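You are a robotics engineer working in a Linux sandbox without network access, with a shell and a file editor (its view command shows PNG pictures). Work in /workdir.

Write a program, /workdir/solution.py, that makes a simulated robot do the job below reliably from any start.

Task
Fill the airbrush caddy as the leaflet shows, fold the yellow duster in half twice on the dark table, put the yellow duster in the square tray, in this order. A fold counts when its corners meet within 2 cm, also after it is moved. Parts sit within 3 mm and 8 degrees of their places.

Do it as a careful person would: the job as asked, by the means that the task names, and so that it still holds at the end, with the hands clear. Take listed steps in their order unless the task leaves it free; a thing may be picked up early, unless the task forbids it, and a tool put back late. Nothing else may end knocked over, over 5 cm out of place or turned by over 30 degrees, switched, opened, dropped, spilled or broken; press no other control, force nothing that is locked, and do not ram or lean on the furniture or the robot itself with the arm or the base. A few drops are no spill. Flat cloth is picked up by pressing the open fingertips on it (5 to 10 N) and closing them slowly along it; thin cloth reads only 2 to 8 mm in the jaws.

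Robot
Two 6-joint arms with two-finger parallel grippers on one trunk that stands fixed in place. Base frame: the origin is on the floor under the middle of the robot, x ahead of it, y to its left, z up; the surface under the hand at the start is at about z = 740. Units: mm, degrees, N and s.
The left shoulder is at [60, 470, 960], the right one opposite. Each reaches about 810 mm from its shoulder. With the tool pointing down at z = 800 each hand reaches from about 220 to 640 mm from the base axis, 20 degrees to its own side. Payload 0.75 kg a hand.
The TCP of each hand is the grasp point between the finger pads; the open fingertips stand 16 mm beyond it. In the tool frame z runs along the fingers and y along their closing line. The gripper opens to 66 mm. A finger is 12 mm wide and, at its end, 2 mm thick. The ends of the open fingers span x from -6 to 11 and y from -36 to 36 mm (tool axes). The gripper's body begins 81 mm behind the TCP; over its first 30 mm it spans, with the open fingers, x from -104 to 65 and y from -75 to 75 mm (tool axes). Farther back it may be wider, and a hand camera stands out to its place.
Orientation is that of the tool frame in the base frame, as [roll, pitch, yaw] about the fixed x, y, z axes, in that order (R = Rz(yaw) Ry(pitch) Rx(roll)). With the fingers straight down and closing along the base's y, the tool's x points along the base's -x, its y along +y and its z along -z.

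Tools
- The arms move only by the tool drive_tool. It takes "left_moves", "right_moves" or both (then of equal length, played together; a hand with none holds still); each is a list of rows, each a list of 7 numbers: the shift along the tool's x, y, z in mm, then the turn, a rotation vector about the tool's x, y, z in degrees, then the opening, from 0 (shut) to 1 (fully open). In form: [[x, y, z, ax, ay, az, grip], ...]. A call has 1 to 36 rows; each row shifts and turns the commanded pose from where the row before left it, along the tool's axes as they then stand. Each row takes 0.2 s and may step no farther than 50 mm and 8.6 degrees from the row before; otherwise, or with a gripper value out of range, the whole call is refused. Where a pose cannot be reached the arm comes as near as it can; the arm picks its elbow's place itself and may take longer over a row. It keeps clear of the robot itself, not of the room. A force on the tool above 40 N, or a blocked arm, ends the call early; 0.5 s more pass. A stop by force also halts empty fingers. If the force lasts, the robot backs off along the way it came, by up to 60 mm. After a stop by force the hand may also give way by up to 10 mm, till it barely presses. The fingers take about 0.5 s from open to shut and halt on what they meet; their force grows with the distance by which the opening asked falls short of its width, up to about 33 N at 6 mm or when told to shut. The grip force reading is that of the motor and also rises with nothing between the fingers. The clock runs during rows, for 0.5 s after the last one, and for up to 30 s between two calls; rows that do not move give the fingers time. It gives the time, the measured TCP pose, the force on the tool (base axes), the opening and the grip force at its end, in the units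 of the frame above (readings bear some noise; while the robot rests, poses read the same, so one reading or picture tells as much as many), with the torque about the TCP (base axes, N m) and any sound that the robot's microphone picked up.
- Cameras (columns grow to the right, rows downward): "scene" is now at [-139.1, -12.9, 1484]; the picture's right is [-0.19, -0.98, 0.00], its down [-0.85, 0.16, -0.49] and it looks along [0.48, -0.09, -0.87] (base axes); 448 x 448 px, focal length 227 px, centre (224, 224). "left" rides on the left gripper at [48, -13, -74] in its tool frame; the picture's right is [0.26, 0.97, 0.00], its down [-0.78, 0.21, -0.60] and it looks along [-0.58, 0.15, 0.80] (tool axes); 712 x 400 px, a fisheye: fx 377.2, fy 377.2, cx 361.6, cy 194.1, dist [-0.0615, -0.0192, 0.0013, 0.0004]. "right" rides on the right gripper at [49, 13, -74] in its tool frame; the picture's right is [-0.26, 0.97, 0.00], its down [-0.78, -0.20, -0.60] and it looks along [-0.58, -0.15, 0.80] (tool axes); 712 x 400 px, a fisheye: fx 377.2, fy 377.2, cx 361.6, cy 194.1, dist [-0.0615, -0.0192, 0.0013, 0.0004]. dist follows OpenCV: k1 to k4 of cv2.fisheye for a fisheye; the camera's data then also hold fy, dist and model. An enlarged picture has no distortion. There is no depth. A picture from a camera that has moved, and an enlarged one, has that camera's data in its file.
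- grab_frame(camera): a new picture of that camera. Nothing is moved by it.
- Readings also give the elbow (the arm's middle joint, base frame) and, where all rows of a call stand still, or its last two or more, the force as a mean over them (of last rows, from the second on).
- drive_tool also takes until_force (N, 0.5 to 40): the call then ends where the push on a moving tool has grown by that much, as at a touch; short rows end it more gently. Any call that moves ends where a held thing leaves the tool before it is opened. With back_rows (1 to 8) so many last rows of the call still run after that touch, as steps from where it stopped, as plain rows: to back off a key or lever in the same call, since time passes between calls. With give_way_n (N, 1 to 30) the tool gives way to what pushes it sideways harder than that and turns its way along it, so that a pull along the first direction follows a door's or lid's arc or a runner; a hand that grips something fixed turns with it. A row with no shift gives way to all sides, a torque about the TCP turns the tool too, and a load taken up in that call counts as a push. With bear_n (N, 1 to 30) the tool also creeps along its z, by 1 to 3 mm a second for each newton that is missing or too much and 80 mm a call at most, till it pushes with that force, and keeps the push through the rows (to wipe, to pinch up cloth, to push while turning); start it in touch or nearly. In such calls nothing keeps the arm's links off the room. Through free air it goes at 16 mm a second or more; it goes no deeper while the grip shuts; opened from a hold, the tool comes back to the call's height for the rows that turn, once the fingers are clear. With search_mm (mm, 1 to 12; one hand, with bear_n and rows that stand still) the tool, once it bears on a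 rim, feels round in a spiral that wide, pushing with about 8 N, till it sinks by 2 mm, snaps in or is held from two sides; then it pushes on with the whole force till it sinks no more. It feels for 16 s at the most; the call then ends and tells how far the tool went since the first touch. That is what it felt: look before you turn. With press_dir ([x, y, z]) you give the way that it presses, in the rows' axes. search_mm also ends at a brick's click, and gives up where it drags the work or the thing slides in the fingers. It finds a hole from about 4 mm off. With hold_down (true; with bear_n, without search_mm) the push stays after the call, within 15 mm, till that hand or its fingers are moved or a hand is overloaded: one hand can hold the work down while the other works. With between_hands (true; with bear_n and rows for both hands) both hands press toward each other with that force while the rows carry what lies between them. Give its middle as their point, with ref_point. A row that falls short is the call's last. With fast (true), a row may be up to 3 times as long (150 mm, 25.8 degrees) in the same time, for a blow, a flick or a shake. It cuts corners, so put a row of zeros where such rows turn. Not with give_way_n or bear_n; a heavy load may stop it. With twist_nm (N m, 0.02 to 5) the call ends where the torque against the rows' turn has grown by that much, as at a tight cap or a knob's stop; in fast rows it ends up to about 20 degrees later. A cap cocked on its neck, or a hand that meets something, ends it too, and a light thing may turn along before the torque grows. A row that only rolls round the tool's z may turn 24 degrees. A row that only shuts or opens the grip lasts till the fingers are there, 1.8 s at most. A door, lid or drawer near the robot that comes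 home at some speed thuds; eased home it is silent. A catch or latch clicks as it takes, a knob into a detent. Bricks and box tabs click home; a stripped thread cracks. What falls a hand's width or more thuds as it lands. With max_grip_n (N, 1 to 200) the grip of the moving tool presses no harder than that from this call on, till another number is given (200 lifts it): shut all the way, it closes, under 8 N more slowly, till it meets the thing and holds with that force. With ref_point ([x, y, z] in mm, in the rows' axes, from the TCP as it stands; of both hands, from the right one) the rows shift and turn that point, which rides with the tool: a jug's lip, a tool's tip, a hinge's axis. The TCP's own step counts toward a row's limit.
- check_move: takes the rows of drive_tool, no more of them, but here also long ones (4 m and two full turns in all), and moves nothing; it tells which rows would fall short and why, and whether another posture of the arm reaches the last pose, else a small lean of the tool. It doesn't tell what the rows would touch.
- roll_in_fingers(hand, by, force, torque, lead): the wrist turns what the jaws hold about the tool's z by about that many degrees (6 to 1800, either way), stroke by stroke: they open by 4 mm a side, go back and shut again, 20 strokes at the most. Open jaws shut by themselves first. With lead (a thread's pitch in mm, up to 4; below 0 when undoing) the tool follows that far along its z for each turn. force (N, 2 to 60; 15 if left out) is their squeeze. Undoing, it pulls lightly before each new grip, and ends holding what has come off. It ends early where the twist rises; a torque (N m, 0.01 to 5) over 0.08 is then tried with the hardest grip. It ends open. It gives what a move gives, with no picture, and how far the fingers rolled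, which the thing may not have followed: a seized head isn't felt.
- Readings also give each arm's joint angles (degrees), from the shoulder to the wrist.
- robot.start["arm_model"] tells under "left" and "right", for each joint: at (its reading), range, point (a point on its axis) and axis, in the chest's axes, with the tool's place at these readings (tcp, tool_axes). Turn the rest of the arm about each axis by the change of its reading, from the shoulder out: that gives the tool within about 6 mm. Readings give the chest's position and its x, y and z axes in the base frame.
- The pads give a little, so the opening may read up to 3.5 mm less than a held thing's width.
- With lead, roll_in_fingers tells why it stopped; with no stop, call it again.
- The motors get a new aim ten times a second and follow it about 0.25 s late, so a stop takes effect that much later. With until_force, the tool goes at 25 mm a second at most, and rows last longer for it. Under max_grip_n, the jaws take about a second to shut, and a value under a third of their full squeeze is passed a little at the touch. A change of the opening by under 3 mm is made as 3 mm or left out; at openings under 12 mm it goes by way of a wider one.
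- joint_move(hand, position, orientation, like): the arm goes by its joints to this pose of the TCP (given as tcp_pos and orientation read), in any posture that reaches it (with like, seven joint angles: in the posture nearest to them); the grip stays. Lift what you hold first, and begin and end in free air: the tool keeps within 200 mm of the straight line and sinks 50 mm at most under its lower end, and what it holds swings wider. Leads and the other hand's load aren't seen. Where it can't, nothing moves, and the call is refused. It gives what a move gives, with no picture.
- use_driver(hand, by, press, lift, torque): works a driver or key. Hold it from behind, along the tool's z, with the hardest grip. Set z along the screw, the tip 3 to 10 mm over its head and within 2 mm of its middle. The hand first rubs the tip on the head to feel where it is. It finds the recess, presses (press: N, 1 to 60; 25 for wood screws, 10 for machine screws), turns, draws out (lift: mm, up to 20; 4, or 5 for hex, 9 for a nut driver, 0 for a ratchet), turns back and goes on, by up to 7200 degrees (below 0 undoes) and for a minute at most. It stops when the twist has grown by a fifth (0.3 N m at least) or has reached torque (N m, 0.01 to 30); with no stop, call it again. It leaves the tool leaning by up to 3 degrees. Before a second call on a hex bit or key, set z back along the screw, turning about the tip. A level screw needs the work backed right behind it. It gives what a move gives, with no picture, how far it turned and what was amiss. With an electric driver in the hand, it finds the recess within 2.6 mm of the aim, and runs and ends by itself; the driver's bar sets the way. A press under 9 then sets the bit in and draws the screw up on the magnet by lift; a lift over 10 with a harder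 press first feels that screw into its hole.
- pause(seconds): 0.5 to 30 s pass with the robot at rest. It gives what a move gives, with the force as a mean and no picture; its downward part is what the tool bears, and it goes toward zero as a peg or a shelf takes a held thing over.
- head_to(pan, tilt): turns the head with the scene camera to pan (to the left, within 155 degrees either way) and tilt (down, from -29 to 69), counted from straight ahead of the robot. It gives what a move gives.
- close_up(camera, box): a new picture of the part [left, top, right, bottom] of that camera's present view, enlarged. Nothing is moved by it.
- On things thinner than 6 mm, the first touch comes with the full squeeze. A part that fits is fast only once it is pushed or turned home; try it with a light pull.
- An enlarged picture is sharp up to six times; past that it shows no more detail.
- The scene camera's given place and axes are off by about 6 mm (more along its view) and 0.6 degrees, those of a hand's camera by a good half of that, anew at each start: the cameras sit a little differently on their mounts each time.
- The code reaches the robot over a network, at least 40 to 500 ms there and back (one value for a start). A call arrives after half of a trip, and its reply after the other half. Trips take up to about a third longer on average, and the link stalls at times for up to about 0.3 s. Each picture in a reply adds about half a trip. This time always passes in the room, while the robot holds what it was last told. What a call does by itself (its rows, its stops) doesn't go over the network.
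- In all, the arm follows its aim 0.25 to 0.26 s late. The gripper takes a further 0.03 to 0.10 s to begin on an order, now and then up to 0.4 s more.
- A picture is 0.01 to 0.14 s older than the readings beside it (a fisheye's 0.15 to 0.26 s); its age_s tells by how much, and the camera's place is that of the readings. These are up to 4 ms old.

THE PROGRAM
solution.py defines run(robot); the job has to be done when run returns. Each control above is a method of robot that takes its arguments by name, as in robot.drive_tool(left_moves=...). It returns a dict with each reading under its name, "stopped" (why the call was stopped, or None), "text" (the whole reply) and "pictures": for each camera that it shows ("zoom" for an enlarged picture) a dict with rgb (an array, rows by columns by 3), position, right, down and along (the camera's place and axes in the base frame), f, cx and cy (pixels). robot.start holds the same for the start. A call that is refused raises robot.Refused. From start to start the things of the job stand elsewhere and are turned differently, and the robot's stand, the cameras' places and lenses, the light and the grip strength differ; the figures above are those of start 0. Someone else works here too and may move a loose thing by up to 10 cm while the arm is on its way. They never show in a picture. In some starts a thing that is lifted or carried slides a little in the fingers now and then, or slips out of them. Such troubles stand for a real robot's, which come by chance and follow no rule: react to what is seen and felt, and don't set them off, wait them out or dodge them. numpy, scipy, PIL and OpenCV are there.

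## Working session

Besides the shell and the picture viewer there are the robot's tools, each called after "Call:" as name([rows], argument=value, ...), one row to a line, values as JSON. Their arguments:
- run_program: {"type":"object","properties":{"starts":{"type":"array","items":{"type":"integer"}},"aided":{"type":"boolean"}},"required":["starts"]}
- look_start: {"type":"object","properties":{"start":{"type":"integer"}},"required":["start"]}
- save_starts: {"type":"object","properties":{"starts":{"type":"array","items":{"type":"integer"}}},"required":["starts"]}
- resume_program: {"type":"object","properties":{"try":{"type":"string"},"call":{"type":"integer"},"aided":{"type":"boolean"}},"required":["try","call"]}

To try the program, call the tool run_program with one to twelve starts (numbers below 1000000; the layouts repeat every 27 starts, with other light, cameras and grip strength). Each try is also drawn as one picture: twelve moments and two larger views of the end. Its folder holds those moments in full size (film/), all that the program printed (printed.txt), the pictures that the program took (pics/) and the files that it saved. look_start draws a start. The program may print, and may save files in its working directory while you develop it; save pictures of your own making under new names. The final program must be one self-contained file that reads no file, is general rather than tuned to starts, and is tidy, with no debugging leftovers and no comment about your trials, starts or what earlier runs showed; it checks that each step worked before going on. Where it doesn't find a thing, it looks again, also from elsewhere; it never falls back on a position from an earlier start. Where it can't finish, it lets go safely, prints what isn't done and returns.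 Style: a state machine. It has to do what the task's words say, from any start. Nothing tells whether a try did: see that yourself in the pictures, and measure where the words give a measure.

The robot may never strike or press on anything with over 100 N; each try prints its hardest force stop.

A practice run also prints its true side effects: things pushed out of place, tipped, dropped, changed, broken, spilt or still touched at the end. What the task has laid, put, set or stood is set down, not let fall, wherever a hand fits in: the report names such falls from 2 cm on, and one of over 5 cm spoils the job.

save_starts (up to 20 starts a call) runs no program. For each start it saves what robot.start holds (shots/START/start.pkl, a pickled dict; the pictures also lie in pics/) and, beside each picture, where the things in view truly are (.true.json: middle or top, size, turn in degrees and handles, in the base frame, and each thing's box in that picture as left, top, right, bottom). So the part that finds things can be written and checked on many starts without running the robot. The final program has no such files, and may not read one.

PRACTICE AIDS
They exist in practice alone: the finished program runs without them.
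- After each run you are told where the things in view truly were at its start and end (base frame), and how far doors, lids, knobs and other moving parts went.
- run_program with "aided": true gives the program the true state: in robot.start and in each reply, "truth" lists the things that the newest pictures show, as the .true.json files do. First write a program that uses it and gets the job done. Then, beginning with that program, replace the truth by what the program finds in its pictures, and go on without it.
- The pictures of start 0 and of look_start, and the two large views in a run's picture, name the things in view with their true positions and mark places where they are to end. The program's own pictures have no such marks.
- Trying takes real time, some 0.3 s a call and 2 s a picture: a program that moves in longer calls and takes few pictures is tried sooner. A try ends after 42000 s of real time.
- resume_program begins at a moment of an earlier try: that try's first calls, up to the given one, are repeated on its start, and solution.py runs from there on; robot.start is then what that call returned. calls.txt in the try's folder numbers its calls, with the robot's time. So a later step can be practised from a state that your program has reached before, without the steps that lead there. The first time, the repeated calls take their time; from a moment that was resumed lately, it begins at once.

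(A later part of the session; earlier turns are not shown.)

```bash
cd /workdir && sed -n 305,345p src/40_arm.py; sed -n 1,25p src/50_plan.py; cat src/35_scene.py
```

```text
def drive(routes, opening=None, free=True, expect_stop=False, **options):
    """Play routes of equal length for one or both arms. `opening` is one width or one for each row."""
    arms = list(routes)
    link, before = arms[0].link, [arm.q for arm in arms]
    aims = [arm.aims(routes[arm]) for arm in arms]
    rows = [[] for _ in arms]
    for index, goals in enumerate(zip(*aims)):
        twists = [twist_between(arm.aim, goal) for arm, goal in zip(arms, goals)]
        pieces = int(max(max(norm(twist[:3]) / 49, norm(twist[3:]) / 8.5) for twist in twists)) + 1
        for arm, twist, moves in zip(arms, twists, rows):
            if opening is not None:
                arm.grip = float(np.clip(np.broadcast_to(opening, len(aims[0]))[index] / arm.WIDEST, 0, 1))
            for _ in range(pieces):
                moves.append([*(twist[:3] @ arm.aim[:3, :3] / pieces), *(twist[3:] @ arm.aim[:3, :3] / pieces), arm.grip])
                arm.aim = twisted(arm.aim, twist / pieces)
    for arm, moves in zip(arms, rows):
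        moves.append([0, 0, 0, 0, 0, 0, arm.grip])
        arm.parked = False
    calls = np.array_split(np.array(rows), (len(rows[0]) + 35) // 36, axis=1)
    for call in calls:
        try:
            stopped = link.call('drive_tool', **options,
                                **{f'{arm.name}_moves': moves.tolist() for arm, moves in zip(arms, call)})['stopped']
        except Trouble as refusal:
            stopped = str(refusal)
        if stopped or 'bear_n' in options:
            for arm in arms:
                arm.aim, arm.aim_known = arm.chain.forward(arm.q - arm.lag.mean(0)), False
        if stopped:
            if expect_stop:
                return stopped
            raise Trouble(f'the move was stopped: {stopped}')
    if free:
        for arm, q in zip(arms, before):
            arm.learn_lag(q, routes[arm])
    return None


# ---------------------------------------------------------------- planning

class World:
    """What is known of the table and the things on it."""

    def __init__(self, caddy):
        self.parts, self.duster, self.tray = {}, None, None
        self.set_caddy(caddy)

    def set_caddy(self, caddy):
        self.caddy = Thing('caddy', CADDY, caddy, spread(0.15, 0.08))
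        self.board = Thing('board', BOARD, caddy @ BOARD_FROM_CADDY)
        self.floors = [Thing('table', Block((-2000, -2000, 0), (2000, 2000, TABLE_Z)), np.eye(4)), self.board, self.caddy]
        # The hands stay off the wall behind the caddy, the leaflet stand beside it and the robot's own base.
        self.walls = [Thing('wall', Block((175, -2000, -10), (900, 2000, 900)), caddy),
                      Thing('leaflet', Block((14, -560, -10), (200, -155, 225)), caddy),
                      Thing('robot', Block((-500, -2000, 0), (160, 2000, 840)), np.eye(4))]

    def place(self, name):
        """The pose of a part when it is in the caddy."""
        if name == 'airbrush':
            return self.caddy.T @ Caddy.GROOVE
        return self.caddy.T @ pose(position=(*KIT[name][2], Caddy.FLOOR))


# --------------------------------------------------------------- the scene

class Head:
    """The scene camera, with the correction that makes the table level in its pictures."""
    DOUBT = spread(7, 0.7)

    def __init__(self, link):
        self.link, self.correction, self.tones = link, np.eye(4), np.float32([5.25, -0.04, 0])
        self.f = link.robot.start['pictures']['scene']['f']
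        self.eye = np.array(link.robot.start['pictures']['scene']['position'])

    def survey(self, target, columns=3, rows=2, f=1200):
        """Turn to a point and join enlarged pictures into one view."""
        way = target - self.eye
        self.link.call('head_to', pan=float(bearing(way)), tilt=float(np.clip(90 - angle(way, -Z), 0, 68)))
        tile = int(round(448 * self.f / f))
        left, top = 224 - columns * tile // 2, 224 - rows * tile // 2
        boxes = [[left + i * tile, top + j * tile, left + (i + 1) * tile, top + (j + 1) * tile]
                 for j in range(rows) for i in range(columns)]
        return self.stitch([self.link.call('close_up', camera='scene', box=box)['pictures']['zoom'] for box in boxes], columns)

    def stitch(self, tiles, columns):
        """Join tiles, each brought to the exposure of its neighbours."""
        def gain(a, b):
            return np.median((a.mean(0) + 2) / (b.mean(0) + 2))
        images = [tile['rgb'].astype(np.float32) for tile in tiles]
        for k, image in enumerate(images):
            gains = [gain(images[k - columns][-2:], image[:2])] if k >= columns else []
            if k % columns:
                gains.append(gain(images[k - 1][:, -2:].swapaxes(0, 1), image[:, :2].swapaxes(0, 1)))
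            image *= np.mean(gains or 1)
        rgb = np.vstack([np.hstack(images[k:k + columns]) for k in range(0, len(images), columns)])
        first = tiles[0]
        return View(rgb.clip(0, 255).astype(np.uint8), first['f'], (first['cx'], first['cy']),
                    camera_pose(first) @ self.correction)

    def confirms(self, view, world):
        """Whether the caddy is still where it was."""
        caddy = world.caddy
        found = search(caddy, view, spread([2, 2, 0.3], [0.05, 0.05, 1]), world.others())
        return found.found > 0.5 and norm(twist_between(caddy.T, found.T) * (1, 1, 0, 0, 0, 2)) < 2

    def level(self, view, caddy):
        """Fit the caddy and its board, and correct the camera so that they lie flat. Gives the caddy's pose."""
        both = Compound([(CADDY, np.eye(4)), (BOARD, BOARD_FROM_CADDY)], (-91, 0, 0), 230)
        for shape, reaches in ((CADDY, (7, 5, 3.5, 2.5)), (both, (5, 3.5, 2.5, 2, 1.5)), (both, (2, 1.5))):
            H = lever(caddy[:3, 3] - view.eye)
            doubt = H @ self.DOUBT @ H.T + spread([60, 60, 0.1], [0.01, 0.01, 10])
            found = fit(Thing('caddy', shape, caddy), [view], doubt, reaches=reaches)
            if found.found < 0.4:
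                raise Trouble('the caddy is not seen')
            error = self.DOUBT @ H.T @ np.linalg.solve(doubt, twist_between(caddy, found.T))
            level = twisted(view.T, -error)
            seen = level @ inverse(view.T) @ found.T
            caddy = pose(turn(Z * bearing(seen[:3, 0])), (*seen[:2, 3], BOARD_Z))
            self.correction, view.T = self.correction @ inverse(view.T) @ level, level
        return caddy


def find_caddy(view):
    """The rough pose of the caddy, by the pattern of its holes and rings seen from above."""
    low, step, half = np.array([200, -600]), 2.0, 66
    flat = tones(view.from_above(low, (900, 800), BOARD_Z + Caddy.TOP, step)[0]) * View.EDGE_WEIGHTS
    cells = np.dstack(np.meshgrid(*[np.arange(-half, half + 1) * step] * 2, [0], indexing='ij'))
    best = (-1, None)
    for heading in range(-45, 46, 3):
        local = cells @ turn(Z * heading)
        on_top = CADDY.rack.distance(local + Z) < 0
        pattern = np.zeros(local.shape, np.float32)
        for _, ring, place, radius in KIT.values():
            out = norm(local[..., :2] - place) - radius
            pattern[out < Caddy.RING_WIDTH] = np.subtract(TONES[ring][0], TONES['wood'][0]) * View.EDGE_WEIGHTS
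            pattern[out < 0] = (-0.6, 0, 0)
        pattern[on_top] -= pattern[on_top].mean(0)
        mask = on_top.astype(np.float32)
        mean, square = (cv2.filter2D(image, -1, mask / mask.sum()) for image in (flat, flat * flat))
        match = sum(cv2.filter2D(flat[..., k], -1, pattern[..., k] * mask) for k in range(3))
        match /= np.sqrt(((square - mean * mean).sum(-1) + 0.01) * mask.sum() * (pattern[on_top] ** 2).sum())
        cell = np.unravel_index(match.argmax(), match.shape)
        if match[cell] > best[0]:
            best = (match[cell], pose(turn(Z * heading), (*(low + np.array(cell) * step), BOARD_Z)))
    note('caddy match', best[0])  # dev
    if best[0] < 0.4:
        raise Trouble('the caddy is not seen')
    return best[1]


def board_tones(view, world):
    """The board's tones in a view: the reference for that camera's colours."""
    grid = np.stack(np.meshgrid(np.linspace(-160, 10, 18), np.linspace(-140, 140, 28), 0), -1).reshape(-1, 3)
    points = carry(world.board.T, grid)
    points = points[view.visible(points, world.others())]
    if len(points) < 40:
        return None
    return np.median(sample(view.sharp, view.project(points)), 0) / View.EDGE_WEIGHTS


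def balance(view, reference):
    """Set a view's reference tones; its exposure is the one that best explains the backdrops."""
    pixels = view.sharp[::12, ::12].reshape(-1, 3) / View.EDGE_WEIGHTS - reference
    exposures = np.arange(-0.6, 0.61, 0.05, dtype=np.float32)[:, None] * np.float32(X)
    fitness = [np.log(Colours(pixels - exposure).backdrop).mean() - exposure[0] ** 2 for exposure in exposures]
    view.balance = reference + exposures[np.argmax(fitness)]


def attitudes(shape):
    """Rotations in which a part may be found, each with a cost for being unusual."""
    if shape is AIRBRUSH:
        return [(turn(Z * heading) @ turn(X * roll), 0.02) for heading in range(0, 360, 6) for roll in (0, 180)]
    return [(np.eye(3), 0)] + [(turn(Z * heading) @ turn(Y * tilt), cost)
                               for tilt, step, cost in ((24, 45, 0.08), (90, 15, 0.08)) for heading in range(0, 360, step)]


def lowered(world, thing, eye):
    """A thing moved along the line of sight to where it rests on something."""
    way = (thing.middle - eye) / (eye[2] - thing.middle[2])
    points = carry(thing.T, thing.shape.surface(4)[0])
    drops = points[:, 2].min() - TABLE_Z - np.arange(0, 40, 0.5)
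    gaps = np.min([floor.distance(points + drops[:, None, None] * way).min(1) for floor in world.floors], 0)
    first = np.argmax(gaps > -1.5)
    return thing.at(shifted(thing.T, way * drops[first + np.argmax(np.minimum(gaps[first:first + 4], -0.1))]))


def wobble(world, thing):
    """How many mm a thing is from standing steadily on what lies under it."""
    points = carry(thing.T, thing.shape.surface(3)[0])
    gaps = np.min([floor.distance(points) for floor in world.floors], 0)
    weight = carry(thing.T, thing.shape.middle + Y * 16 * (thing.shape is AIRBRUSH))
    for gap in range(1, 12):
        feet = points[gaps < gap, :2].astype(np.float32)
        if len(feet) > 2 and cv2.pointPolygonTest(cv2.convexHull(feet), tuple(weight[:2]), False) >= 0:
            break
    return gap


def merit_of(view, thing, others=()):
    """How well a thing at a pose explains a view: about 1 where it is right."""
    inside, around = view.colour_match(thing, others)
    thing.why = (view.edge_match(thing, others), inside, around)  # dev
    return view.edge_match(thing, others) + 0.7 * (min(inside, 0.75) - around)


FAINT_COLOURS = ('black', 'brass', 'steel')


class Finder:
    """Finds loose parts anywhere in a view by their colours and outlines."""

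    def __init__(self, view, world):
        self.view, self.world = view, world
        self.shrink = max(1.6 * view.scale(view.on_plane(view.size / 2, BOARD_Z)), 1)
        small = cv2.resize(view.rgb, None, fx=1 / self.shrink, fy=1 / self.shrink, interpolation=cv2.INTER_AREA)
        self.colours = Colours(tones(small) - view.balance)
        uv = (np.dstack(np.indices(small.shape[:2])[::-1]) + 0.5) * self.shrink
        ground = view.on_plane(uv, BOARD_Z + 20)
        self.open = ((world.reachable(ground) | world.reachable(view.on_plane(uv, TABLE_Z)))
                     * np.where(world.caddy.distance(ground - 10 * Z) < 0, 0.4, 1))
        self.sure = []

    def spots(self, material, count):
        """Places in the picture with a patch of a colour."""
        likeness = self.colours[material]
        score = (cv2.GaussianBlur(likeness, (0, 0), 3) - cv2.GaussianBlur(likeness, (0, 0), 12)) * self.open
        spots = (np.array([cell[::-1] for cell in peaks(score, 8, 40) if score[cell] > 0.04]).reshape(-1, 2) + 0.5) * self.shrink
        return spots[self.view.visible(self.view.on_plane(spots, TABLE_Z - 5), self.sure)][:count] if len(spots) else []

    def matches(self, name, uv, key):
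        """The best fits of a part whose key colour is near a pixel, each with its merit."""
        view, shape, reach = self.view, shape_of(name), 17
        centre = view.on_plane(uv, BOARD_Z + 10)
        scale = view.scale(centre)
        patch = Patch(view, uv, (1.6 * shape.reach + reach + 5) * scale, scale)
        points, materials = shape.surface(3)
        anchor, rough = points[materials == key].mean(0), []
        for rotation, cost in attitudes(shape):
            lying_cup = key == 'steel' and rotation[2, 2] < 0.5
            thing = Thing(name, shape, pose(rotation, centre - rotation @ (shape.middle if lying_cup else anchor)))
            score = (cv2.GaussianBlur(patch.edge_score(*view.trace(thing.T, *view.outline(thing)), reach * scale), (0, 0), 1)
                     + 0.4 * patch.colour_score(*view.coloured(thing), reach * scale))
            cell = peaks(score, 1, 1)[0]
            shift = view.on_plane(uv + patch.shifts(score)[cell], centre[2]) - centre
            rough.append((score[cell] - cost, thing.at(shifted(thing.T, shift)), cost))
        rough.sort(key=lambda match: -match[0])
        fits = [self.refined(thing, cost) for merit, thing, cost in rough[:4] if merit > max(0.3, rough[0][0] - 0.15)]
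        if shape is AIRBRUSH and fits:
            best = max(fits, key=lambda match: match[0])[1]
            rolled = [best.at(best.T @ pose(turn(X * roll))) for roll in range(0, 360, 15)]
            rolled = [thing for thing in rolled if -0.5 < thing.T[2, 1] < 0.75]
            rolled.sort(key=lambda thing: 0.02 * wobble(self.world, lowered(self.world, thing, view.eye)) - merit_of(view, thing))
            fits += [self.refined(thing, 0.02) for thing in rolled[:6]]
        return fits

    def refined(self, thing, cost):
        view = self.view
        doubt = spread([4, 4, 1], 7 if cost else 1.5)
        found = fit(lowered(self.world, thing, view.eye), [view], doubt, reaches=(7, 5, 3.5, 2.5, 2, 1.5))
        thing = lowered(self.world, thing.at(found.T), view.eye)
        sight = np.r_[unit(thing.middle - view.eye), 0, 0, 0] * (4 if cost else 1)
        thing.plain = not cost
        thing.doubt = (np.linalg.inv(np.linalg.inv(doubt) + found.information / 20) + spread([2, 2, 1], 0.7)
                       + np.outer(sight, sight))
        cost += 0.025 * max(wobble(self.world, thing) - 2, 0) + 0.15 * (self.world.caddy.distance(thing.middle - 25 * Z) < 0)
        return merit_of(view, thing, self.sure) - cost - (not self.world.reachable(thing.middle)), thing

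    def find(self, names):
        """Give each part the best match that no other part has taken."""
        taken, matches = [part for part in self.world.parts.values() if part.name not in names], []
        self.sure = list(taken)
        for name in sorted(names, key=lambda name: (key_colour(name) in FAINT_COLOURS, -shape_of(name).reach)):
            key = key_colour(name)
            own = [match for uv in self.spots(key, 10 if key in FAINT_COLOURS else 4) for match in self.matches(name, uv, key)]
            self.sure += [thing for merit, thing in sorted(own, key=lambda match: -match[0])[:1] if merit > 1.05 and key != 'steel']
            matches += own
        found = {}
        self.all = matches  # dev
        for merit, thing in sorted(matches, key=lambda match: -match[0]):
            core = carry(thing.T, thing.shape.surface(5)[0] * 0.7 + thing.shape.middle * 0.3)
            if merit > 0.6 and thing.name not in found and all(other.distance(core).min() > 0 for other in taken):
                found[thing.name] = thing
                thing.merit = merit  # dev
                taken.append(thing)
        return found


class Flat:
    """A thin thing with a closed outline in its xy plane."""

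    def __init__(self, outline):
        self.outline, self.middle, self.reach = outline, outline.mean(0), 0

    def edges(self, eye, step):
        return self.outline, unit(np.roll(self.outline, -2, 0) - np.roll(self.outline, 2, 0))


class Cloth:
    """The duster's outline and corners as a view shows them, taken to lie at one height."""

    def __init__(self, view, height=TABLE_Z + 1):
        low = np.array([150, -800])
        flat, covered = view.from_above(low, (850, 700), height, 1)
        likeness = Colours(tones(cv2.GaussianBlur(flat, (0, 0), 0.8)) - view.balance).yellowness * covered
        mask = cv2.morphologyEx((likeness > 0.5).astype(np.uint8), cv2.MORPH_OPEN, np.ones((3, 3), np.uint8))
        contours = cv2.findContours(mask, cv2.RETR_EXTERNAL, cv2.CHAIN_APPROX_NONE)[0]
        if not contours or max(map(cv2.contourArea, contours)) < 6000:
            raise Trouble('the duster is not seen')
        contour = max(contours, key=cv2.contourArea)
        self.area = cv2.contourArea(contour)
        self.whole = view.covers(view.project(np.c_[contour[:, 0, ::-1] + low, np.full(len(contour), height)]), 6).all()
        rim = np.c_[contour[:, 0, ::-1] + low, np.full(len(contour), height)]
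        self.middle = rim.mean(0)
        self.outline = rim + unit(rim - self.middle) * 0.5
        heading = (-cv2.minAreaRect(contour)[2] + 45) % 90 - 45
        # Near right, far right, far left, near left.
        self.corners = np.array([self.outline[np.argmax(self.outline @ towards(heading + diagonal))]
                                 for diagonal in (-135, -45, 45, 135)])

    def landmark(self):
        smooth = sum(np.roll(self.outline, k, 0) for k in range(-2, 3))[::4] / 5
        return Thing('duster', Flat(smooth - self.middle), pose(position=self.middle), spread([1.5, 1.5, 1], 0.3))
```

Call:
run_program(starts=[12,22])

```text
start 12: the program ran to its end; ended at 568 s after 316 calls; force stops 0; side effects: none; picture: runs/010_start12/film.png
truly, at the start (base frame, mm): airbrush middle [317.0, 280.0, 756.0], turned -90.0 degrees; red paint bottle middle [391.0, 379.0, 781.0], turned 141.0 degrees; yellow paint bottle middle [347.0, 387.0, 781.0], turned -83.0 degrees; blue paint bottle middle [443.0, 371.0, 781.0], turned -36.0 degrees; green paint bottle middle [380.0, 314.0, 781.0], turned -179.0 degrees; cleaner bottle middle [317.0, 162.0, 784.0], turned -107.0 degrees; large colour cup middle [392.0, 258.0, 765.0], turned 36.0 degrees; small colour cup middle [474.0, 15.0, 754.0], turned -45.0 degrees; moisture trap middle [485.0, 67.0, 763.0], turned 167.0 degrees; brass hose coupler middle [261.0, 223.0, 755.0], turned -148.0 degrees; nozzle pot middle [349.0, 429.0, 764.0], turned -155.0 degrees; needle oil bottle middle [527.0, 453.0, 761.0], turned -162.0 degrees; yellow duster middle [422.0, -24.0, 741.0], its own corners [[555.0, -160.0, 741.0], [559.0, 100.0, 741.0], [296.0, 107.0, 741.0], [292.0, -153.0, 741.0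]], 100% lying open; dark table top [500.0, 0.0, 740.0], turned -90.0 degrees; square tray top [421.0, -295.0, 744.0], turned 90.0 degrees; airbrush project board middle [461.0, 290.0, 745.0], turned -90.0 degrees
truly, at the end (base frame, mm): airbrush middle [503.0, 290.0, 765.0], turned -90.0 degrees; red paint bottle middle [603.0, 332.0, 790.0], turned 112.0 degrees; yellow paint bottle middle [602.0, 285.0, 790.0], turned -113.0 degrees; blue paint bottle middle [604.0, 238.0, 790.0], turned -55.0 degrees; green paint bottle middle [603.0, 192.0, 790.0], turned -68.0 degrees; cleaner bottle middle [604.0, 384.0, 793.0], turned -87.0 degrees; large colour cup middle [558.0, 387.0, 774.0], turned 57.0 degrees; small colour cup middle [557.0, 345.0, 772.0], turned -35.0 degrees; moisture trap middle [557.0, 304.0, 781.0], turned -78.0 degrees; brass hose coupler middle [557.0, 266.0, 774.0], turned -148.0 degrees; nozzle pot middle [556.0, 227.0, 773.0], turned -61.0 degrees; needle oil bottle middle [557.0, 188.0, 780.0], turned -101.0 degrees; yellow duster middle [422.0, -24.0, 741.0], its own corners [[555.0, -160.0, 741.0], [559.0, 100.0, 741.0], [296.0, 107.0, 741.0], [292.0, -153.0, 741.0]], 100% lying open; dark table top [500.0, 0.0, 740.0], turned -90.0 degrees; square tray top [421.0, -295.0, 744.0], turned 90.0 degrees; square tray middle [421.0, -295.0, 751.0], turned -90.0 degrees

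start 22: the program crashed; ended at 253 s after 118 calls; force stops 0; side effects: none; picture: runs/010_start22/film.png
truly, at the start (base frame, mm): airbrush middle [317.0, 180.0, 756.0], turned -90.0 degrees; red paint bottle middle [295.0, 63.0, 781.0], turned 160.0 degrees; yellow paint bottle middle [440.0, -61.0, 772.0], turned 140.0 degrees; blue paint bottle middle [388.0, -41.0, 772.0], turned -177.0 degrees; green paint bottle middle [330.0, 291.0, 781.0], turned -174.0 degrees; cleaner bottle middle [431.0, 378.0, 755.0], turned -5.0 degrees; large colour cup middle [514.0, -34.0, 756.0], turned 119.0 degrees; small colour cup middle [425.0, 220.0, 763.0], turned 179.0 degrees; moisture trap middle [341.0, 5.0, 751.0], turned -177.0 degrees; brass hose coupler middle [437.0, 62.0, 765.0], turned -109.0 degrees; nozzle pot middle [268.0, 328.0, 749.0], turned -111.0 degrees; needle oil bottle middle [392.0, 297.0, 771.0], turned -15.0 degrees; yellow duster middle [422.0, -124.0, 741.0], its own corners [[555.0, -260.0, 741.0], [559.0, 0.0, 741.0], [297.0, 7.0, 741.0], [292.0, -253.0, 741.0]], 100% lying open; dark table top [500.0, -100.0, 740.0], turned -90.0 degrees; square tray top [421.0, -395.0, 744.0], turned 90.0 degrees; airbrush project board middle [461.0, 190.0, 745.0], turned -90.0 degrees
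truly, at the end (base frame, mm): airbrush middle [501.0, 190.0, 765.0], turned -91.0 degrees; red paint bottle middle [295.0, 63.0, 781.0], turned 160.0 degrees; yellow paint bottle middle [440.0, -61.0, 772.0], turned 140.0 degrees; blue paint bottle middle [388.0, -41.0, 772.0], turned -177.0 degrees; green paint bottle middle [330.0, 291.0, 781.0], turned -175.0 degrees; cleaner bottle middle [431.0, 378.0, 755.0], turned -5.0 degrees; large colour cup middle [514.0, -34.0, 756.0], turned 119.0 degrees; small colour cup middle [556.0, 244.0, 772.0], turned 148.0 degrees; moisture trap middle [556.0, 205.0, 781.0], turned -9.0 degrees; brass hose coupler middle [437.0, 62.0, 765.0], turned -109.0 degrees; nozzle pot middle [268.0, 328.0, 749.0], turned -111.0 degrees; needle oil bottle middle [392.0, 297.0, 771.0], turned -16.0 degrees; yellow duster middle [422.0, -124.0, 741.0], its own corners [[555.0, -260.0, 741.0], [559.0, 0.0, 741.0], [297.0, 8.0, 741.0], [292.0, -253.0, 741.0]], 100% lying open; dark table top [500.0, -100.0, 740.0], turned -90.0 degrees; square tray top [421.0, -395.0, 744.0], turned 90.0 degrees; airbrush caddy middle [552.0, 190.0, 760.0], turned -90.0 degrees
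Traceback (most recent call last):
  File "solution.py", line 2003, in run
    job.run(job.survey)
    ~~~~~~~^^^^^^^^^^^^
  File "solution.py", line 1867, in run
    state = state()
  File "solution.py", line 1971, in fill
    examine(world, self.alone(self.arms[int(world.parts[name].middle[1] < -120)]), name)
    ~~~~~~~^^^^^^^^^^^^^^^^^^^^^^^^^^^^^^^^^^^^^^^^^^^^^^^^^^^^^^^^^^^^^^^^^^^^^^^^^^^^^
  File "solution.py", line 1699, in examine
    seen = Finder(view, world).find([name]).get(name)
           ~~~~~~~~~~~~~~~~~~~~~~~~^^^^^^^^
  File "solution.py", line 2052, in _find_logged
    note('FIND', len(found), 'of', len(names), [n for n in names if n not in found], round(time.process_time() - t0), 's')
    ~~~~^^^^^^^^^^^^^^^^^^^^^^^^^^^^^^^^^^^^^^^^^^^^^^^^^^^^^^^^^^^^^^^^^^^^^^^^^^^^^^^^^^^^^^^^^^^^^^^^^^^^^^^^^^^^^^^^^^
  File "solution.py", line 2013, in note
    print(f"[{_state['calls']} {_state['t']:.0f}s]", *[np.round(x, 2) if isinstance(x, (np.ndarray, float, list)) else x for x in a], file=f)
                                                       ~~~~~~~~^^^^^^
numpy._core._exceptions._UFuncNoLoopError: ufunc 'multiply' did not contain a loop with signature matching types (dtype('<U16'), dtype('float64')) -> None
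```

```bash
cd /workdir && sed -i "s/\[n for n in names if n not in found\], round/str([n for n in names if n not in found]), round/" dev/hooks.py && cat runs/010_start22/notes.txt | cut -c1-230; grep -E "PLAN|RESULT|TROUBLE|FIND|entered|searched|bottom" runs/010_start12/notes.txt | cut -c1-200
```

```text
[0 0s] STATE survey
[9 5s] caddy match 0.82997155
[9 5s]   found cleaner bottle [434.06 366.44 756.51] [0.07 1.   0.05] 1.2 [0.77 0.88 0.01] rival 0.81
[9 5s]   found nozzle pot [271.26 318.47 749.88] [-0.94  0.33  0.04] 1.2 [0.76 0.8  0.01] rival 1.2
[9 5s]   found small colour cup [427.28 209.44 763.54] [ 0.01 -0.    1.  ] 1.03 [0.55 0.71 0.02] rival 0.94
[9 5s]   found moisture trap [341.87  -5.12 750.71] [ 0.06 -1.    0.01] 0.89 [0.75 0.37 0.05] rival 0.56
[9 5s]   found airbrush [329.38 172.13 761.35] [-0.13  0.13  0.98] 0.78 [0.62 0.48 0.05] rival 0.76
[9 5s] FIND 12 of 12 [] 22 s
[9 5s] STATE fill
[11 35s]   search fingertips [ 1.35  0.27 -0.27 -0.11  0.04 -0.08] 0.98 150
[12 35s]   search caddy [-7.28  3.33  2.67 -2.82  0.52  0.16] 0.99 936
[12 35s] calibrate left 1 True [ 5.25 -0.04 -0.01] [ 1.02  0.98 -1.2  -2.79  1.16  1.66]
[14 42s]   search caddy [-0.46 -1.04 -0.49 -0.06 -0.05  0.03] 0.98 760
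[14 42s] calibrate left 2 True [ 5.29 -0.04 -0.01] [ 0.92  0.87 -1.05 -2.77  1.2   1.54]
[17 51s]   search caddy [ 2.24  0.46  1.69  0.   -0.05  0.15] 1.0 964
[17 51s] calibrate left 3 True [ 5.36 -0.04 -0.01] [ 0.9   0.7  -0.38 -2.79  0.81  1.53]
[19 58s]   found airbrush [331.68 168.29 757.37] [-0.06 -0.03  1.  ] 1.05 [0.75 0.61 0.15] rival 0.78
[19 58s] FIND 1 of 1 [] 5 s
[19 58s] PLAN airbrush left True 2.26 12.6 [ 0.06  0.03 -1.  ] [516.76 178.69 769.  ] [ 48.75  27.88 110.97  -3.04  39.51 -36.92] [ 31.    47.7   68.77   2.87  62.56 -59.99]
[21 67s]   search airbrush [ 0.89  0.14 -1.52 -2.35  2.65 -0.58] 0.72 260
[21 67s]   merit 1.12 [0.77 0.61 0.1 ] [ 5.16 -0.04 -0.01]
[23 68s]   search airbrush [ 0.12 -0.11  0.25  0.35  0.72  0.06] 0.72 267
[23 68s]   merit 1.21 [0.79 0.67 0.07] [ 4.96 -0.04 -0.01]
[24 70s] at grasp 3.09 [-0.01 -0.08 -0.38]
[25 72s] closed 12.2 12.6 18.4
[27 76s]   search caddy [ 0.1   0.75 -0.13 -0.31 -0.07 -0.05] 0.91 619
[27 76s]   search airbrush [-0.09  1.41  1.82  0.45 -2.15 -0.25] 0.82 276
[27 76s] in hand [ 1.44 -0.13 -1.79 -2.15  0.48  0.21] 0.82 12.2
[29 78s]   search caddy [ 0.57  0.11 -0.32 -0.19 -0.08 -0.09] 0.86 510
[29 78s]   search airbrush [-0.2  -0.45 -0.38  0.13 -0.31  0.28] 0.69 265
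[29 78s] in hand [-0.45 -0.19  0.39 -0.32  0.12 -0.28] 0.69 12.2
[32 82s] set down -0.54 [-0.07  0.56  0.55]
[35 86s]   search airbrush [-1.1  -1.11 -0.99 -0.06  0.83 -0.5 ] 0.79 267
[35 86s]   merit 1.14 [0.8  0.77 0.26] [ 5.21 -0.04 -0.01]
[35 86s] RESULT airbrush 1.6 1.0
[35 86s] STATE fill
[37 89s]   found moisture trap [342.37  -6.1  750.88] [ 0.06 -1.    0.02] 1.08 [0.87 0.5  0.08] rival 0.43
[37 89s] FIND 1 of 1 [] 1 s
[37 89s] PLAN moisture trap right False 19.91 21.0 [ 0.17  0.49 -0.85] [322.82 199.96 750.  ] [ 54.76  38.31 101.16  39.15  13.02 101.49] [ 61.7   63.58  56.66  83.34  24.42 -97.76]
[40 104s]   search fingertips [ 5.93 -3.88 -7.59  0.22 -0.21  0.21] 1.0 138
[41 104s]   search caddy [-1.49  3.8  -3.45  1.7   2.33 -3.78] 0.96 834
[41 104s] calibrate right 1 True [ 5.19 -0.04  0.  ] [ 0.25 -0.31  0.47 -1.11 -0.33 -3.72]
[43 111s]   search caddy [-1.36 -0.49 -0.39 -0.45  0.5  -0.15] 0.96 887
[43 111s] calibrate right 2 True [ 5.26 -0.04 -0.  ] [-0.05  0.01 -0.05 -0.82 -0.45 -4.33]
[45 119s]   search caddy [ 0.67  0.33 -0.22 -0.25 -0.14 -0.23] 0.99 785
[45 119s] calibrate right 3 True [ 5.28 -0.04 -0.  ] [ 0.03 -0.02  0.04 -0.72 -0.56 -4.31]
[48 129s]   search duster [ 1.22  0.77  1.66  0.01 -0.17 -0.14] 0.97 168
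[50 133s]   search duster [-0.09  0.08  0.39 -0.06  0.05 -0.1 ] 0.93 107
[53 142s]   search moisture trap [ 0.25  0.45 -1.52 -0.15 -7.16 -0.01] 0.83 152
[53 142s]   merit 1.14 [0.88 0.38 0.  ] [ 5.18 -0.04 -0.  ]
[56 144s]   search moisture trap [ 0.14 -0.07  0.14 -0.24 -5.46  0.21] 0.89 140
[56 144s]   merit 1.17 [0.88 0.42 0.  ] [ 5.18 -0.04 -0.  ]
[58 147s] at grasp 2.42 [-0.06  0.46  0.27]
[59 150s] closed 19.8 21.0 19.0
[62 161s]   search moisture trap [-0.06 -0.27  0.06  0.24  0.11 -0.  ] 0.86 128
[62 161s] in hand [ 0.09  0.06 -0.27 -0.05 -0.24  0.1 ] 0.86 19.8
[64 162s]   search moisture trap [ 0.    0.01  0.    0.03 -0.    0.  ] 0.91 128
[64 162s] in hand [-0.   -0.    0.    0.   -0.03 -0.  ] 0.91 19.8
[66 165s] set down -1.78 [0.65 1.12 1.78]
[69 169s]   search moisture trap [-1.11 -1.45 -2.23  0.11  0.18 -0.13] 0.94 117
[69 169s]   merit 1.43 [0.91 0.85 0.01] [ 5.23 -0.04 -0.  ]
[69 169s] RESULT moisture trap 235.5 0.2
[69 169s] STATE fill
[69 169s] PLAN moisture trap left True 0.43 21.0 [ 0.1  -0.09 -0.99] [557.77 193.38 759.  ] [ 44.67  18.3  123.18   1.42  29.59   5.19] [27.1  46.07 68.17  3.45 56.62 -4.2 ]
[72 181s]   search moisture trap [-2.   -0.75  1.41 -0.33  0.08  0.53] 0.92 165
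[72 181s]   merit 1.36 [0.84 0.87 0.01] [ 5.06 -0.04 -0.01]
[74 183s]   search moisture trap [-0.48  0.25  0.03 -0.03  0.01  0.23] 0.87 165
[74 183s]   merit 1.33 [0.81 0.88 0.01] [ 5.01 -0.04 -0.01]
[76 185s] at grasp 2.09 [-0.18 -0.6   0.64]
[77 188s] closed 19.8 21.0 19.8
[79 191s]   search caddy [-0.37  0.3  -0.45 -0.13  0.19 -0.19] 0.91 512
[79 191s]   search moisture trap [ 0.71 -0.3  -0.21  0.24  0.06 -0.03] 0.88 144
[79 191s] in hand [-0.72  0.1   0.31 -0.17  0.17  0.06] 0.88 19.8
[81 193s]   search caddy [-0.34  0.02  0.21  0.08 -0.05  0.02] 0.96 505
[81 193s]   search moisture trap [-0.06  0.01  0.18 -0.03 -0.03 -0.  ] 0.9 144
[81 193s] in hand [ 0.03 -0.03 -0.18  0.01 -0.04 -0.  ] 0.9 19.8
[82 195s] over hole [-0.27 -0.1   0.68]
[83 196s] entered 5.72 [-0.1  -0.63 -5.72] [ 1.1 -0.8  2.4]
[84 198s] bottom -0.7 [-0.66  0.37  0.7 ] [-8.8  4.4  3.5]
[87 202s]   search moisture trap [ 0.83 -0.29 -0.36 -0.14  0.05 -0.13] 0.79 131
[87 202s]   merit 1.22 [0.82 0.85 0.18] [ 5.11 -0.04 -0.01]
[87 202s] RESULT moisture trap 0.9 0.1
[87 202s] STATE fill
[87 202s] PLAN small colour cup left True 0.89 17.0 [-0.01  0.   -1.  ] [558.08 233.38 759.  ] [33.43 33.19 97.45  3.37 48.77  2.43] [ 23.66  49.24  64.05   3.19  65.69 -37.6 ]
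[89 205s]   search small colour cup [ 0.64 -0.26  0.59 -0.3  -0.4  -0.02] 0.95 100
[89 205s]   merit 1.31 [0.8  0.8  0.02] [ 5.16 -0.04 -0.01]
[92 208s]   search small colour cup [ 0.16 -0.09 -0.1   0.02  0.01 -0.05] 0.9 104
[92 208s]   merit 1.27 [0.76 0.8  0.02] [ 4.96 -0.04 -0.01]
[96 213s] at grasp 0.84 [0.57 0.13 0.65]
[97 215s] closed 15.8 17.0 19.0
[99 218s]   search caddy [-0.31  0.57  0.14 -0.07  0.19 -0.07] 0.91 632
[99 218s]   search small colour cup [-0.21  0.06 -0.2   0.15 -0.13 -0.  ] 0.89 86
[99 218s] in hand [ 0.16 -0.15  0.2  -0.19  0.07  0.  ] 0.89 15.8
[101 220s]   search caddy [ 0.07  0.13 -0.04 -0.01  0.09 -0.  ] 0.91 627
[101 220s]   search small colour cup [-0.01  0.03 -0.06  0.15  0.13  0.  ] 0.86 86
[101 220s] in hand [ 0.03  0.    0.06  0.04  0.2  -0.  ] 0.86 15.8
[102 222s] over hole [ 0.41 -0.39  0.28]
[103 223s] entered 5.48 [-0.53 -0.37 -5.48] [-1.5  0.2  2.5]
[104 225s] bottom -0.29 [-0.62  0.64  0.29] [-7.8  2.9  4.1]
[107 229s]   search small colour cup [ 0.75 -0.55 -0.54 -0.19 -0.45 -0.04] 0.35 71
[107 229s]   merit None None [ 4.96 -0.04 -0.01]
[107 229s] TROUBLE fill the small colour cup is not where it was expected
[107 229s] STATE free_hands
[108 231s] STATE survey
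[116 236s]   search caddy [-0.2  -0.11  0.29  0.01 -0.03  0.02] 1.0 676
[116 236s]   found cleaner bottle [434.1  366.45 756.5 ] [0.07 1.   0.05] 1.21 [0.77 0.9  0.01] rival 0.82
[116 236s]   found nozzle pot [271.   318.53 750.11] [ 0.95 -0.32 -0.06] 1.21 [0.78 0.79 0.03] rival 1.2
[116 236s]   found small colour cup [576.28  -8.38 748.68] [-0.03  1.   -0.03] 0.73 [0.5  0.92 0.31] rival 0.94
[116 236s] FIND 10 of 10 [] 10 s
[116 236s] STATE fill
[9 5s] FIND 12 of 12 [] 20 s
[19 59s] FIND 1 of 1 [] 7 s
[19 59s] PLAN airbrush left True 7.08 12.6 [ 0.3   0.1  -0.95] [507.16 294.12 769.  ] [ 46.72  17.72 134.38 -42.18  24.37  -5.4 ] [ 22.    39.75  85.06   0.1   53.97 -69.68]
[40 100s] RESULT airbrush 1.1 1.1
[40 100s] PLAN moisture trap left True 0.42 21.0 [ 0.11  0.11 -0.99] [547.86 309.65 759.  ] [ 47.16  60.76  43.66  -8.81  74.66 -82.95] [18.51 50.24 60.6  -0.13 75.74 -3.05]
[59 133s] entered 9.92 [-1.65  0.41 -9.92] [-7.2  2.7  3.9]
[66 142s] entered 7.06 [-0.5  -0.01 -7.06] [-6.6  1.   1.1]
[67 143s] bottom 1.04 [-0.9   0.76 -1.04] [-7.2  1.5  2.2]
[70 148s] RESULT moisture trap 0.8 0.7
[70 148s] PLAN small colour cup left True 2.29 17.0 [ 0.09 -0.11 -0.99] [547.34 349.65 759.  ] [47.81 63.36 40.29  0.58 66.98 -4.79] [ 12.9   38.73  85.13   4.81  47.8  -31.69]
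[90 180s] entered 10.96 [ -3.14  -0.25 -10.96] [-3.2  1.6  7.9]
[97 189s] entered 4.66 [ 0.14  1.24 -4.66] [-7.5  2.1  1.7]
[98 191s] bottom -0.26 [-1.44 -0.2   0.26] [-5.4  1.   6.8]
[101 196s] RESULT small colour cup 0.7 0.1
[101 196s] PLAN large colour cup left True 0.51 26.0 [-0.01 -0.01 -1.  ] [546.78 392.64 759.  ] [ 32.36  26.42 110.04   1.17  42.26  -0.81] [ 9.34 41.24 79.29  0.01 58.13 -2.26]
[121 225s] entered 5.69 [ 1.06 -0.51 -5.69] [-0.4  0.3  2.1]
[122 227s] bottom -0.59 [-0.85 -0.27  0.59] [-8.1  1.2  4.9]
[125 231s] RESULT large colour cup 1.1 0.0
[125 231s] PLAN needle oil bottle left True 0.63 16.9 [-0.28  0.01 -0.96] [549.39 192.66 759.  ] [ 2.09 48.35 70.56 -0.17 76.23 -0.17] [23.56 56.58 50.16 16.58 74.68 77.46]
[144 260s] entered 7.21 [-0.54  0.14 -7.21] [-10.    3.4   1.2]
[145 262s] bottom 0.01 [ 0.05 -0.85 -0.01] [-10.1   3.6   3.2]
[148 267s] RESULT needle oil bottle 0.8 0.5
[148 267s] PLAN nozzle pot left True 0.33 19.0 [ 0.02  0.01 -1.  ] [548.87 232.66 759.  ] [  7.95  13.79 134.37  -0.94  29.72  56.41] [25.75 51.16 60.35  0.42 67.27 63.87]
[158 284s] TROUBLE fill the fingers do not get round the nozzle pot
[167 292s] FIND 7 of 7 [] 8 s
[167 292s] PLAN nozzle pot left True 0.92 19.0 [ 0.01  0.01 -1.  ] [548.87 232.66 759.  ] [  9.31  13.73 134.54  -1.51  29.74 -51.68] [25.83 50.73 61.21  0.28 66.77 64.07]
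[182 330s] entered 6.77 [-0.7  -0.38 -6.77] [-5.4  2.1  2. ]
[183 332s] bottom -0.64 [-0.86  0.51  0.64] [-1.3  1.   4.9]
[186 336s] RESULT nozzle pot 0.7 0.8
[186 336s] PLAN brass hose coupler left True 0.08 14.0 [ 0.03  0.01 -1.  ] [548.37 270.65 759.  ] [ 52.41  18.83 127.94  -2.53  31.35   2.18] [ 22.64  47.71  66.79   0.35  64.15 -29.22]
[206 371s] entered 4.83 [ 0.26 -0.64 -4.83] [-0.1 -0.4  1.9]
[207 372s] bottom -0.69 [ 0.04 -0.78  0.69] [ 0.1 -0.2  6.4]
[210 376s] RESULT brass hose coupler 1.2 0.7
[210 376s] PLAN cleaner bottle left True 0.02 30.0 [ 0.  0. -1.] [592.63 389.24 759.  ] [ 50.5   25.03 108.02  -0.08  45.37  -1.81] [  9.04  48.63  61.3    0.23  68.55 -22.75]
[225 404s] entered 6.75 [ 0.77 -0.5  -6.75] [-3.7 -0.7  1.3]
[226 406s] bottom 0.1 [-0.64 -0.32 -0.1 ] [0.7 0.  2.7]
[229 410s] RESULT cleaner bottle 0.7 0.5
[229 410s] PLAN green paint bottle left True 0.87 24.0 [-0.25  0.11 -0.96] [595.13 197.26 759.  ] [ 25.87  28.81 104.72   0.39  61.27   3.36] [ 21.93  58.73  44.24  15.53  70.41 105.9 ]
[242 436s] entered 3.04 [ 0.71 -0.91 -3.04] [-5.8  1.2  1.7]
[243 438s] bottom -1.17 [-0.9  -0.13  1.17] [-6.5  5.1  4.7]
[246 442s] RESULT green paint bottle 0.9 0.3
[246 442s] PLAN blue paint bottle left True 0.1 24.0 [ 0.15 -0.02 -0.99] [594.52 244.25 759.  ] [ 15.14  21.31 116.83  -2.03  32.     4.37] [22.82 52.55 55.1   1.47 63.15 -9.44]
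[262 472s] entered 7.54 [-0.99  0.36 -7.54] [-2.1 -0.6  0.9]
[263 474s] bottom -0.47 [-1.31  0.2   0.47] [-1.4  0.4  3.4]
[266 479s] RESULT blue paint bottle 1.1 0.5
[266 479s] PLAN yellow paint bottle left True 0.04 24.0 [ 0.01  0.02 -1.  ] [593.9  291.25 759.  ] [ 16.98  12.33 132.32  -2.19  33.52   6.54] [ 19.03  55.27  49.53  -0.09  73.76 -22.59]
[283 510s] entered 10.34 [ -1.22   1.11 -10.34] [-1.3  1.4  4.2]
[288 516s] entered 10.14 [ -1.91   1.18 -10.14] [-0.5  0.9  2.7]
[289 521s] searched -1.07 [-0.76  0.65  1.07] time_s: 521.3
[292 526s] RESULT yellow paint bottle 0.9 0.4
[292 526s] PLAN red paint bottle left True 0.04 24.0 [ 0.02  0.   -1.  ] [593.29 338.25 759.  ] [ 15.69  17.61 123.01  -0.9   36.87   4.04] [ 14.4   51.51  56.84   0.05  70.13 -27.35]
[311 557s] entered 6.38 [-0.54  0.54 -6.38] [-0.6 -0.7  2.6]
[312 558s] bottom -0.74 [-1.27  0.31  0.74] [ 1.9 -0.7  5. ]
[315 563s] RESULT red paint bottle 1.1 0.4
```

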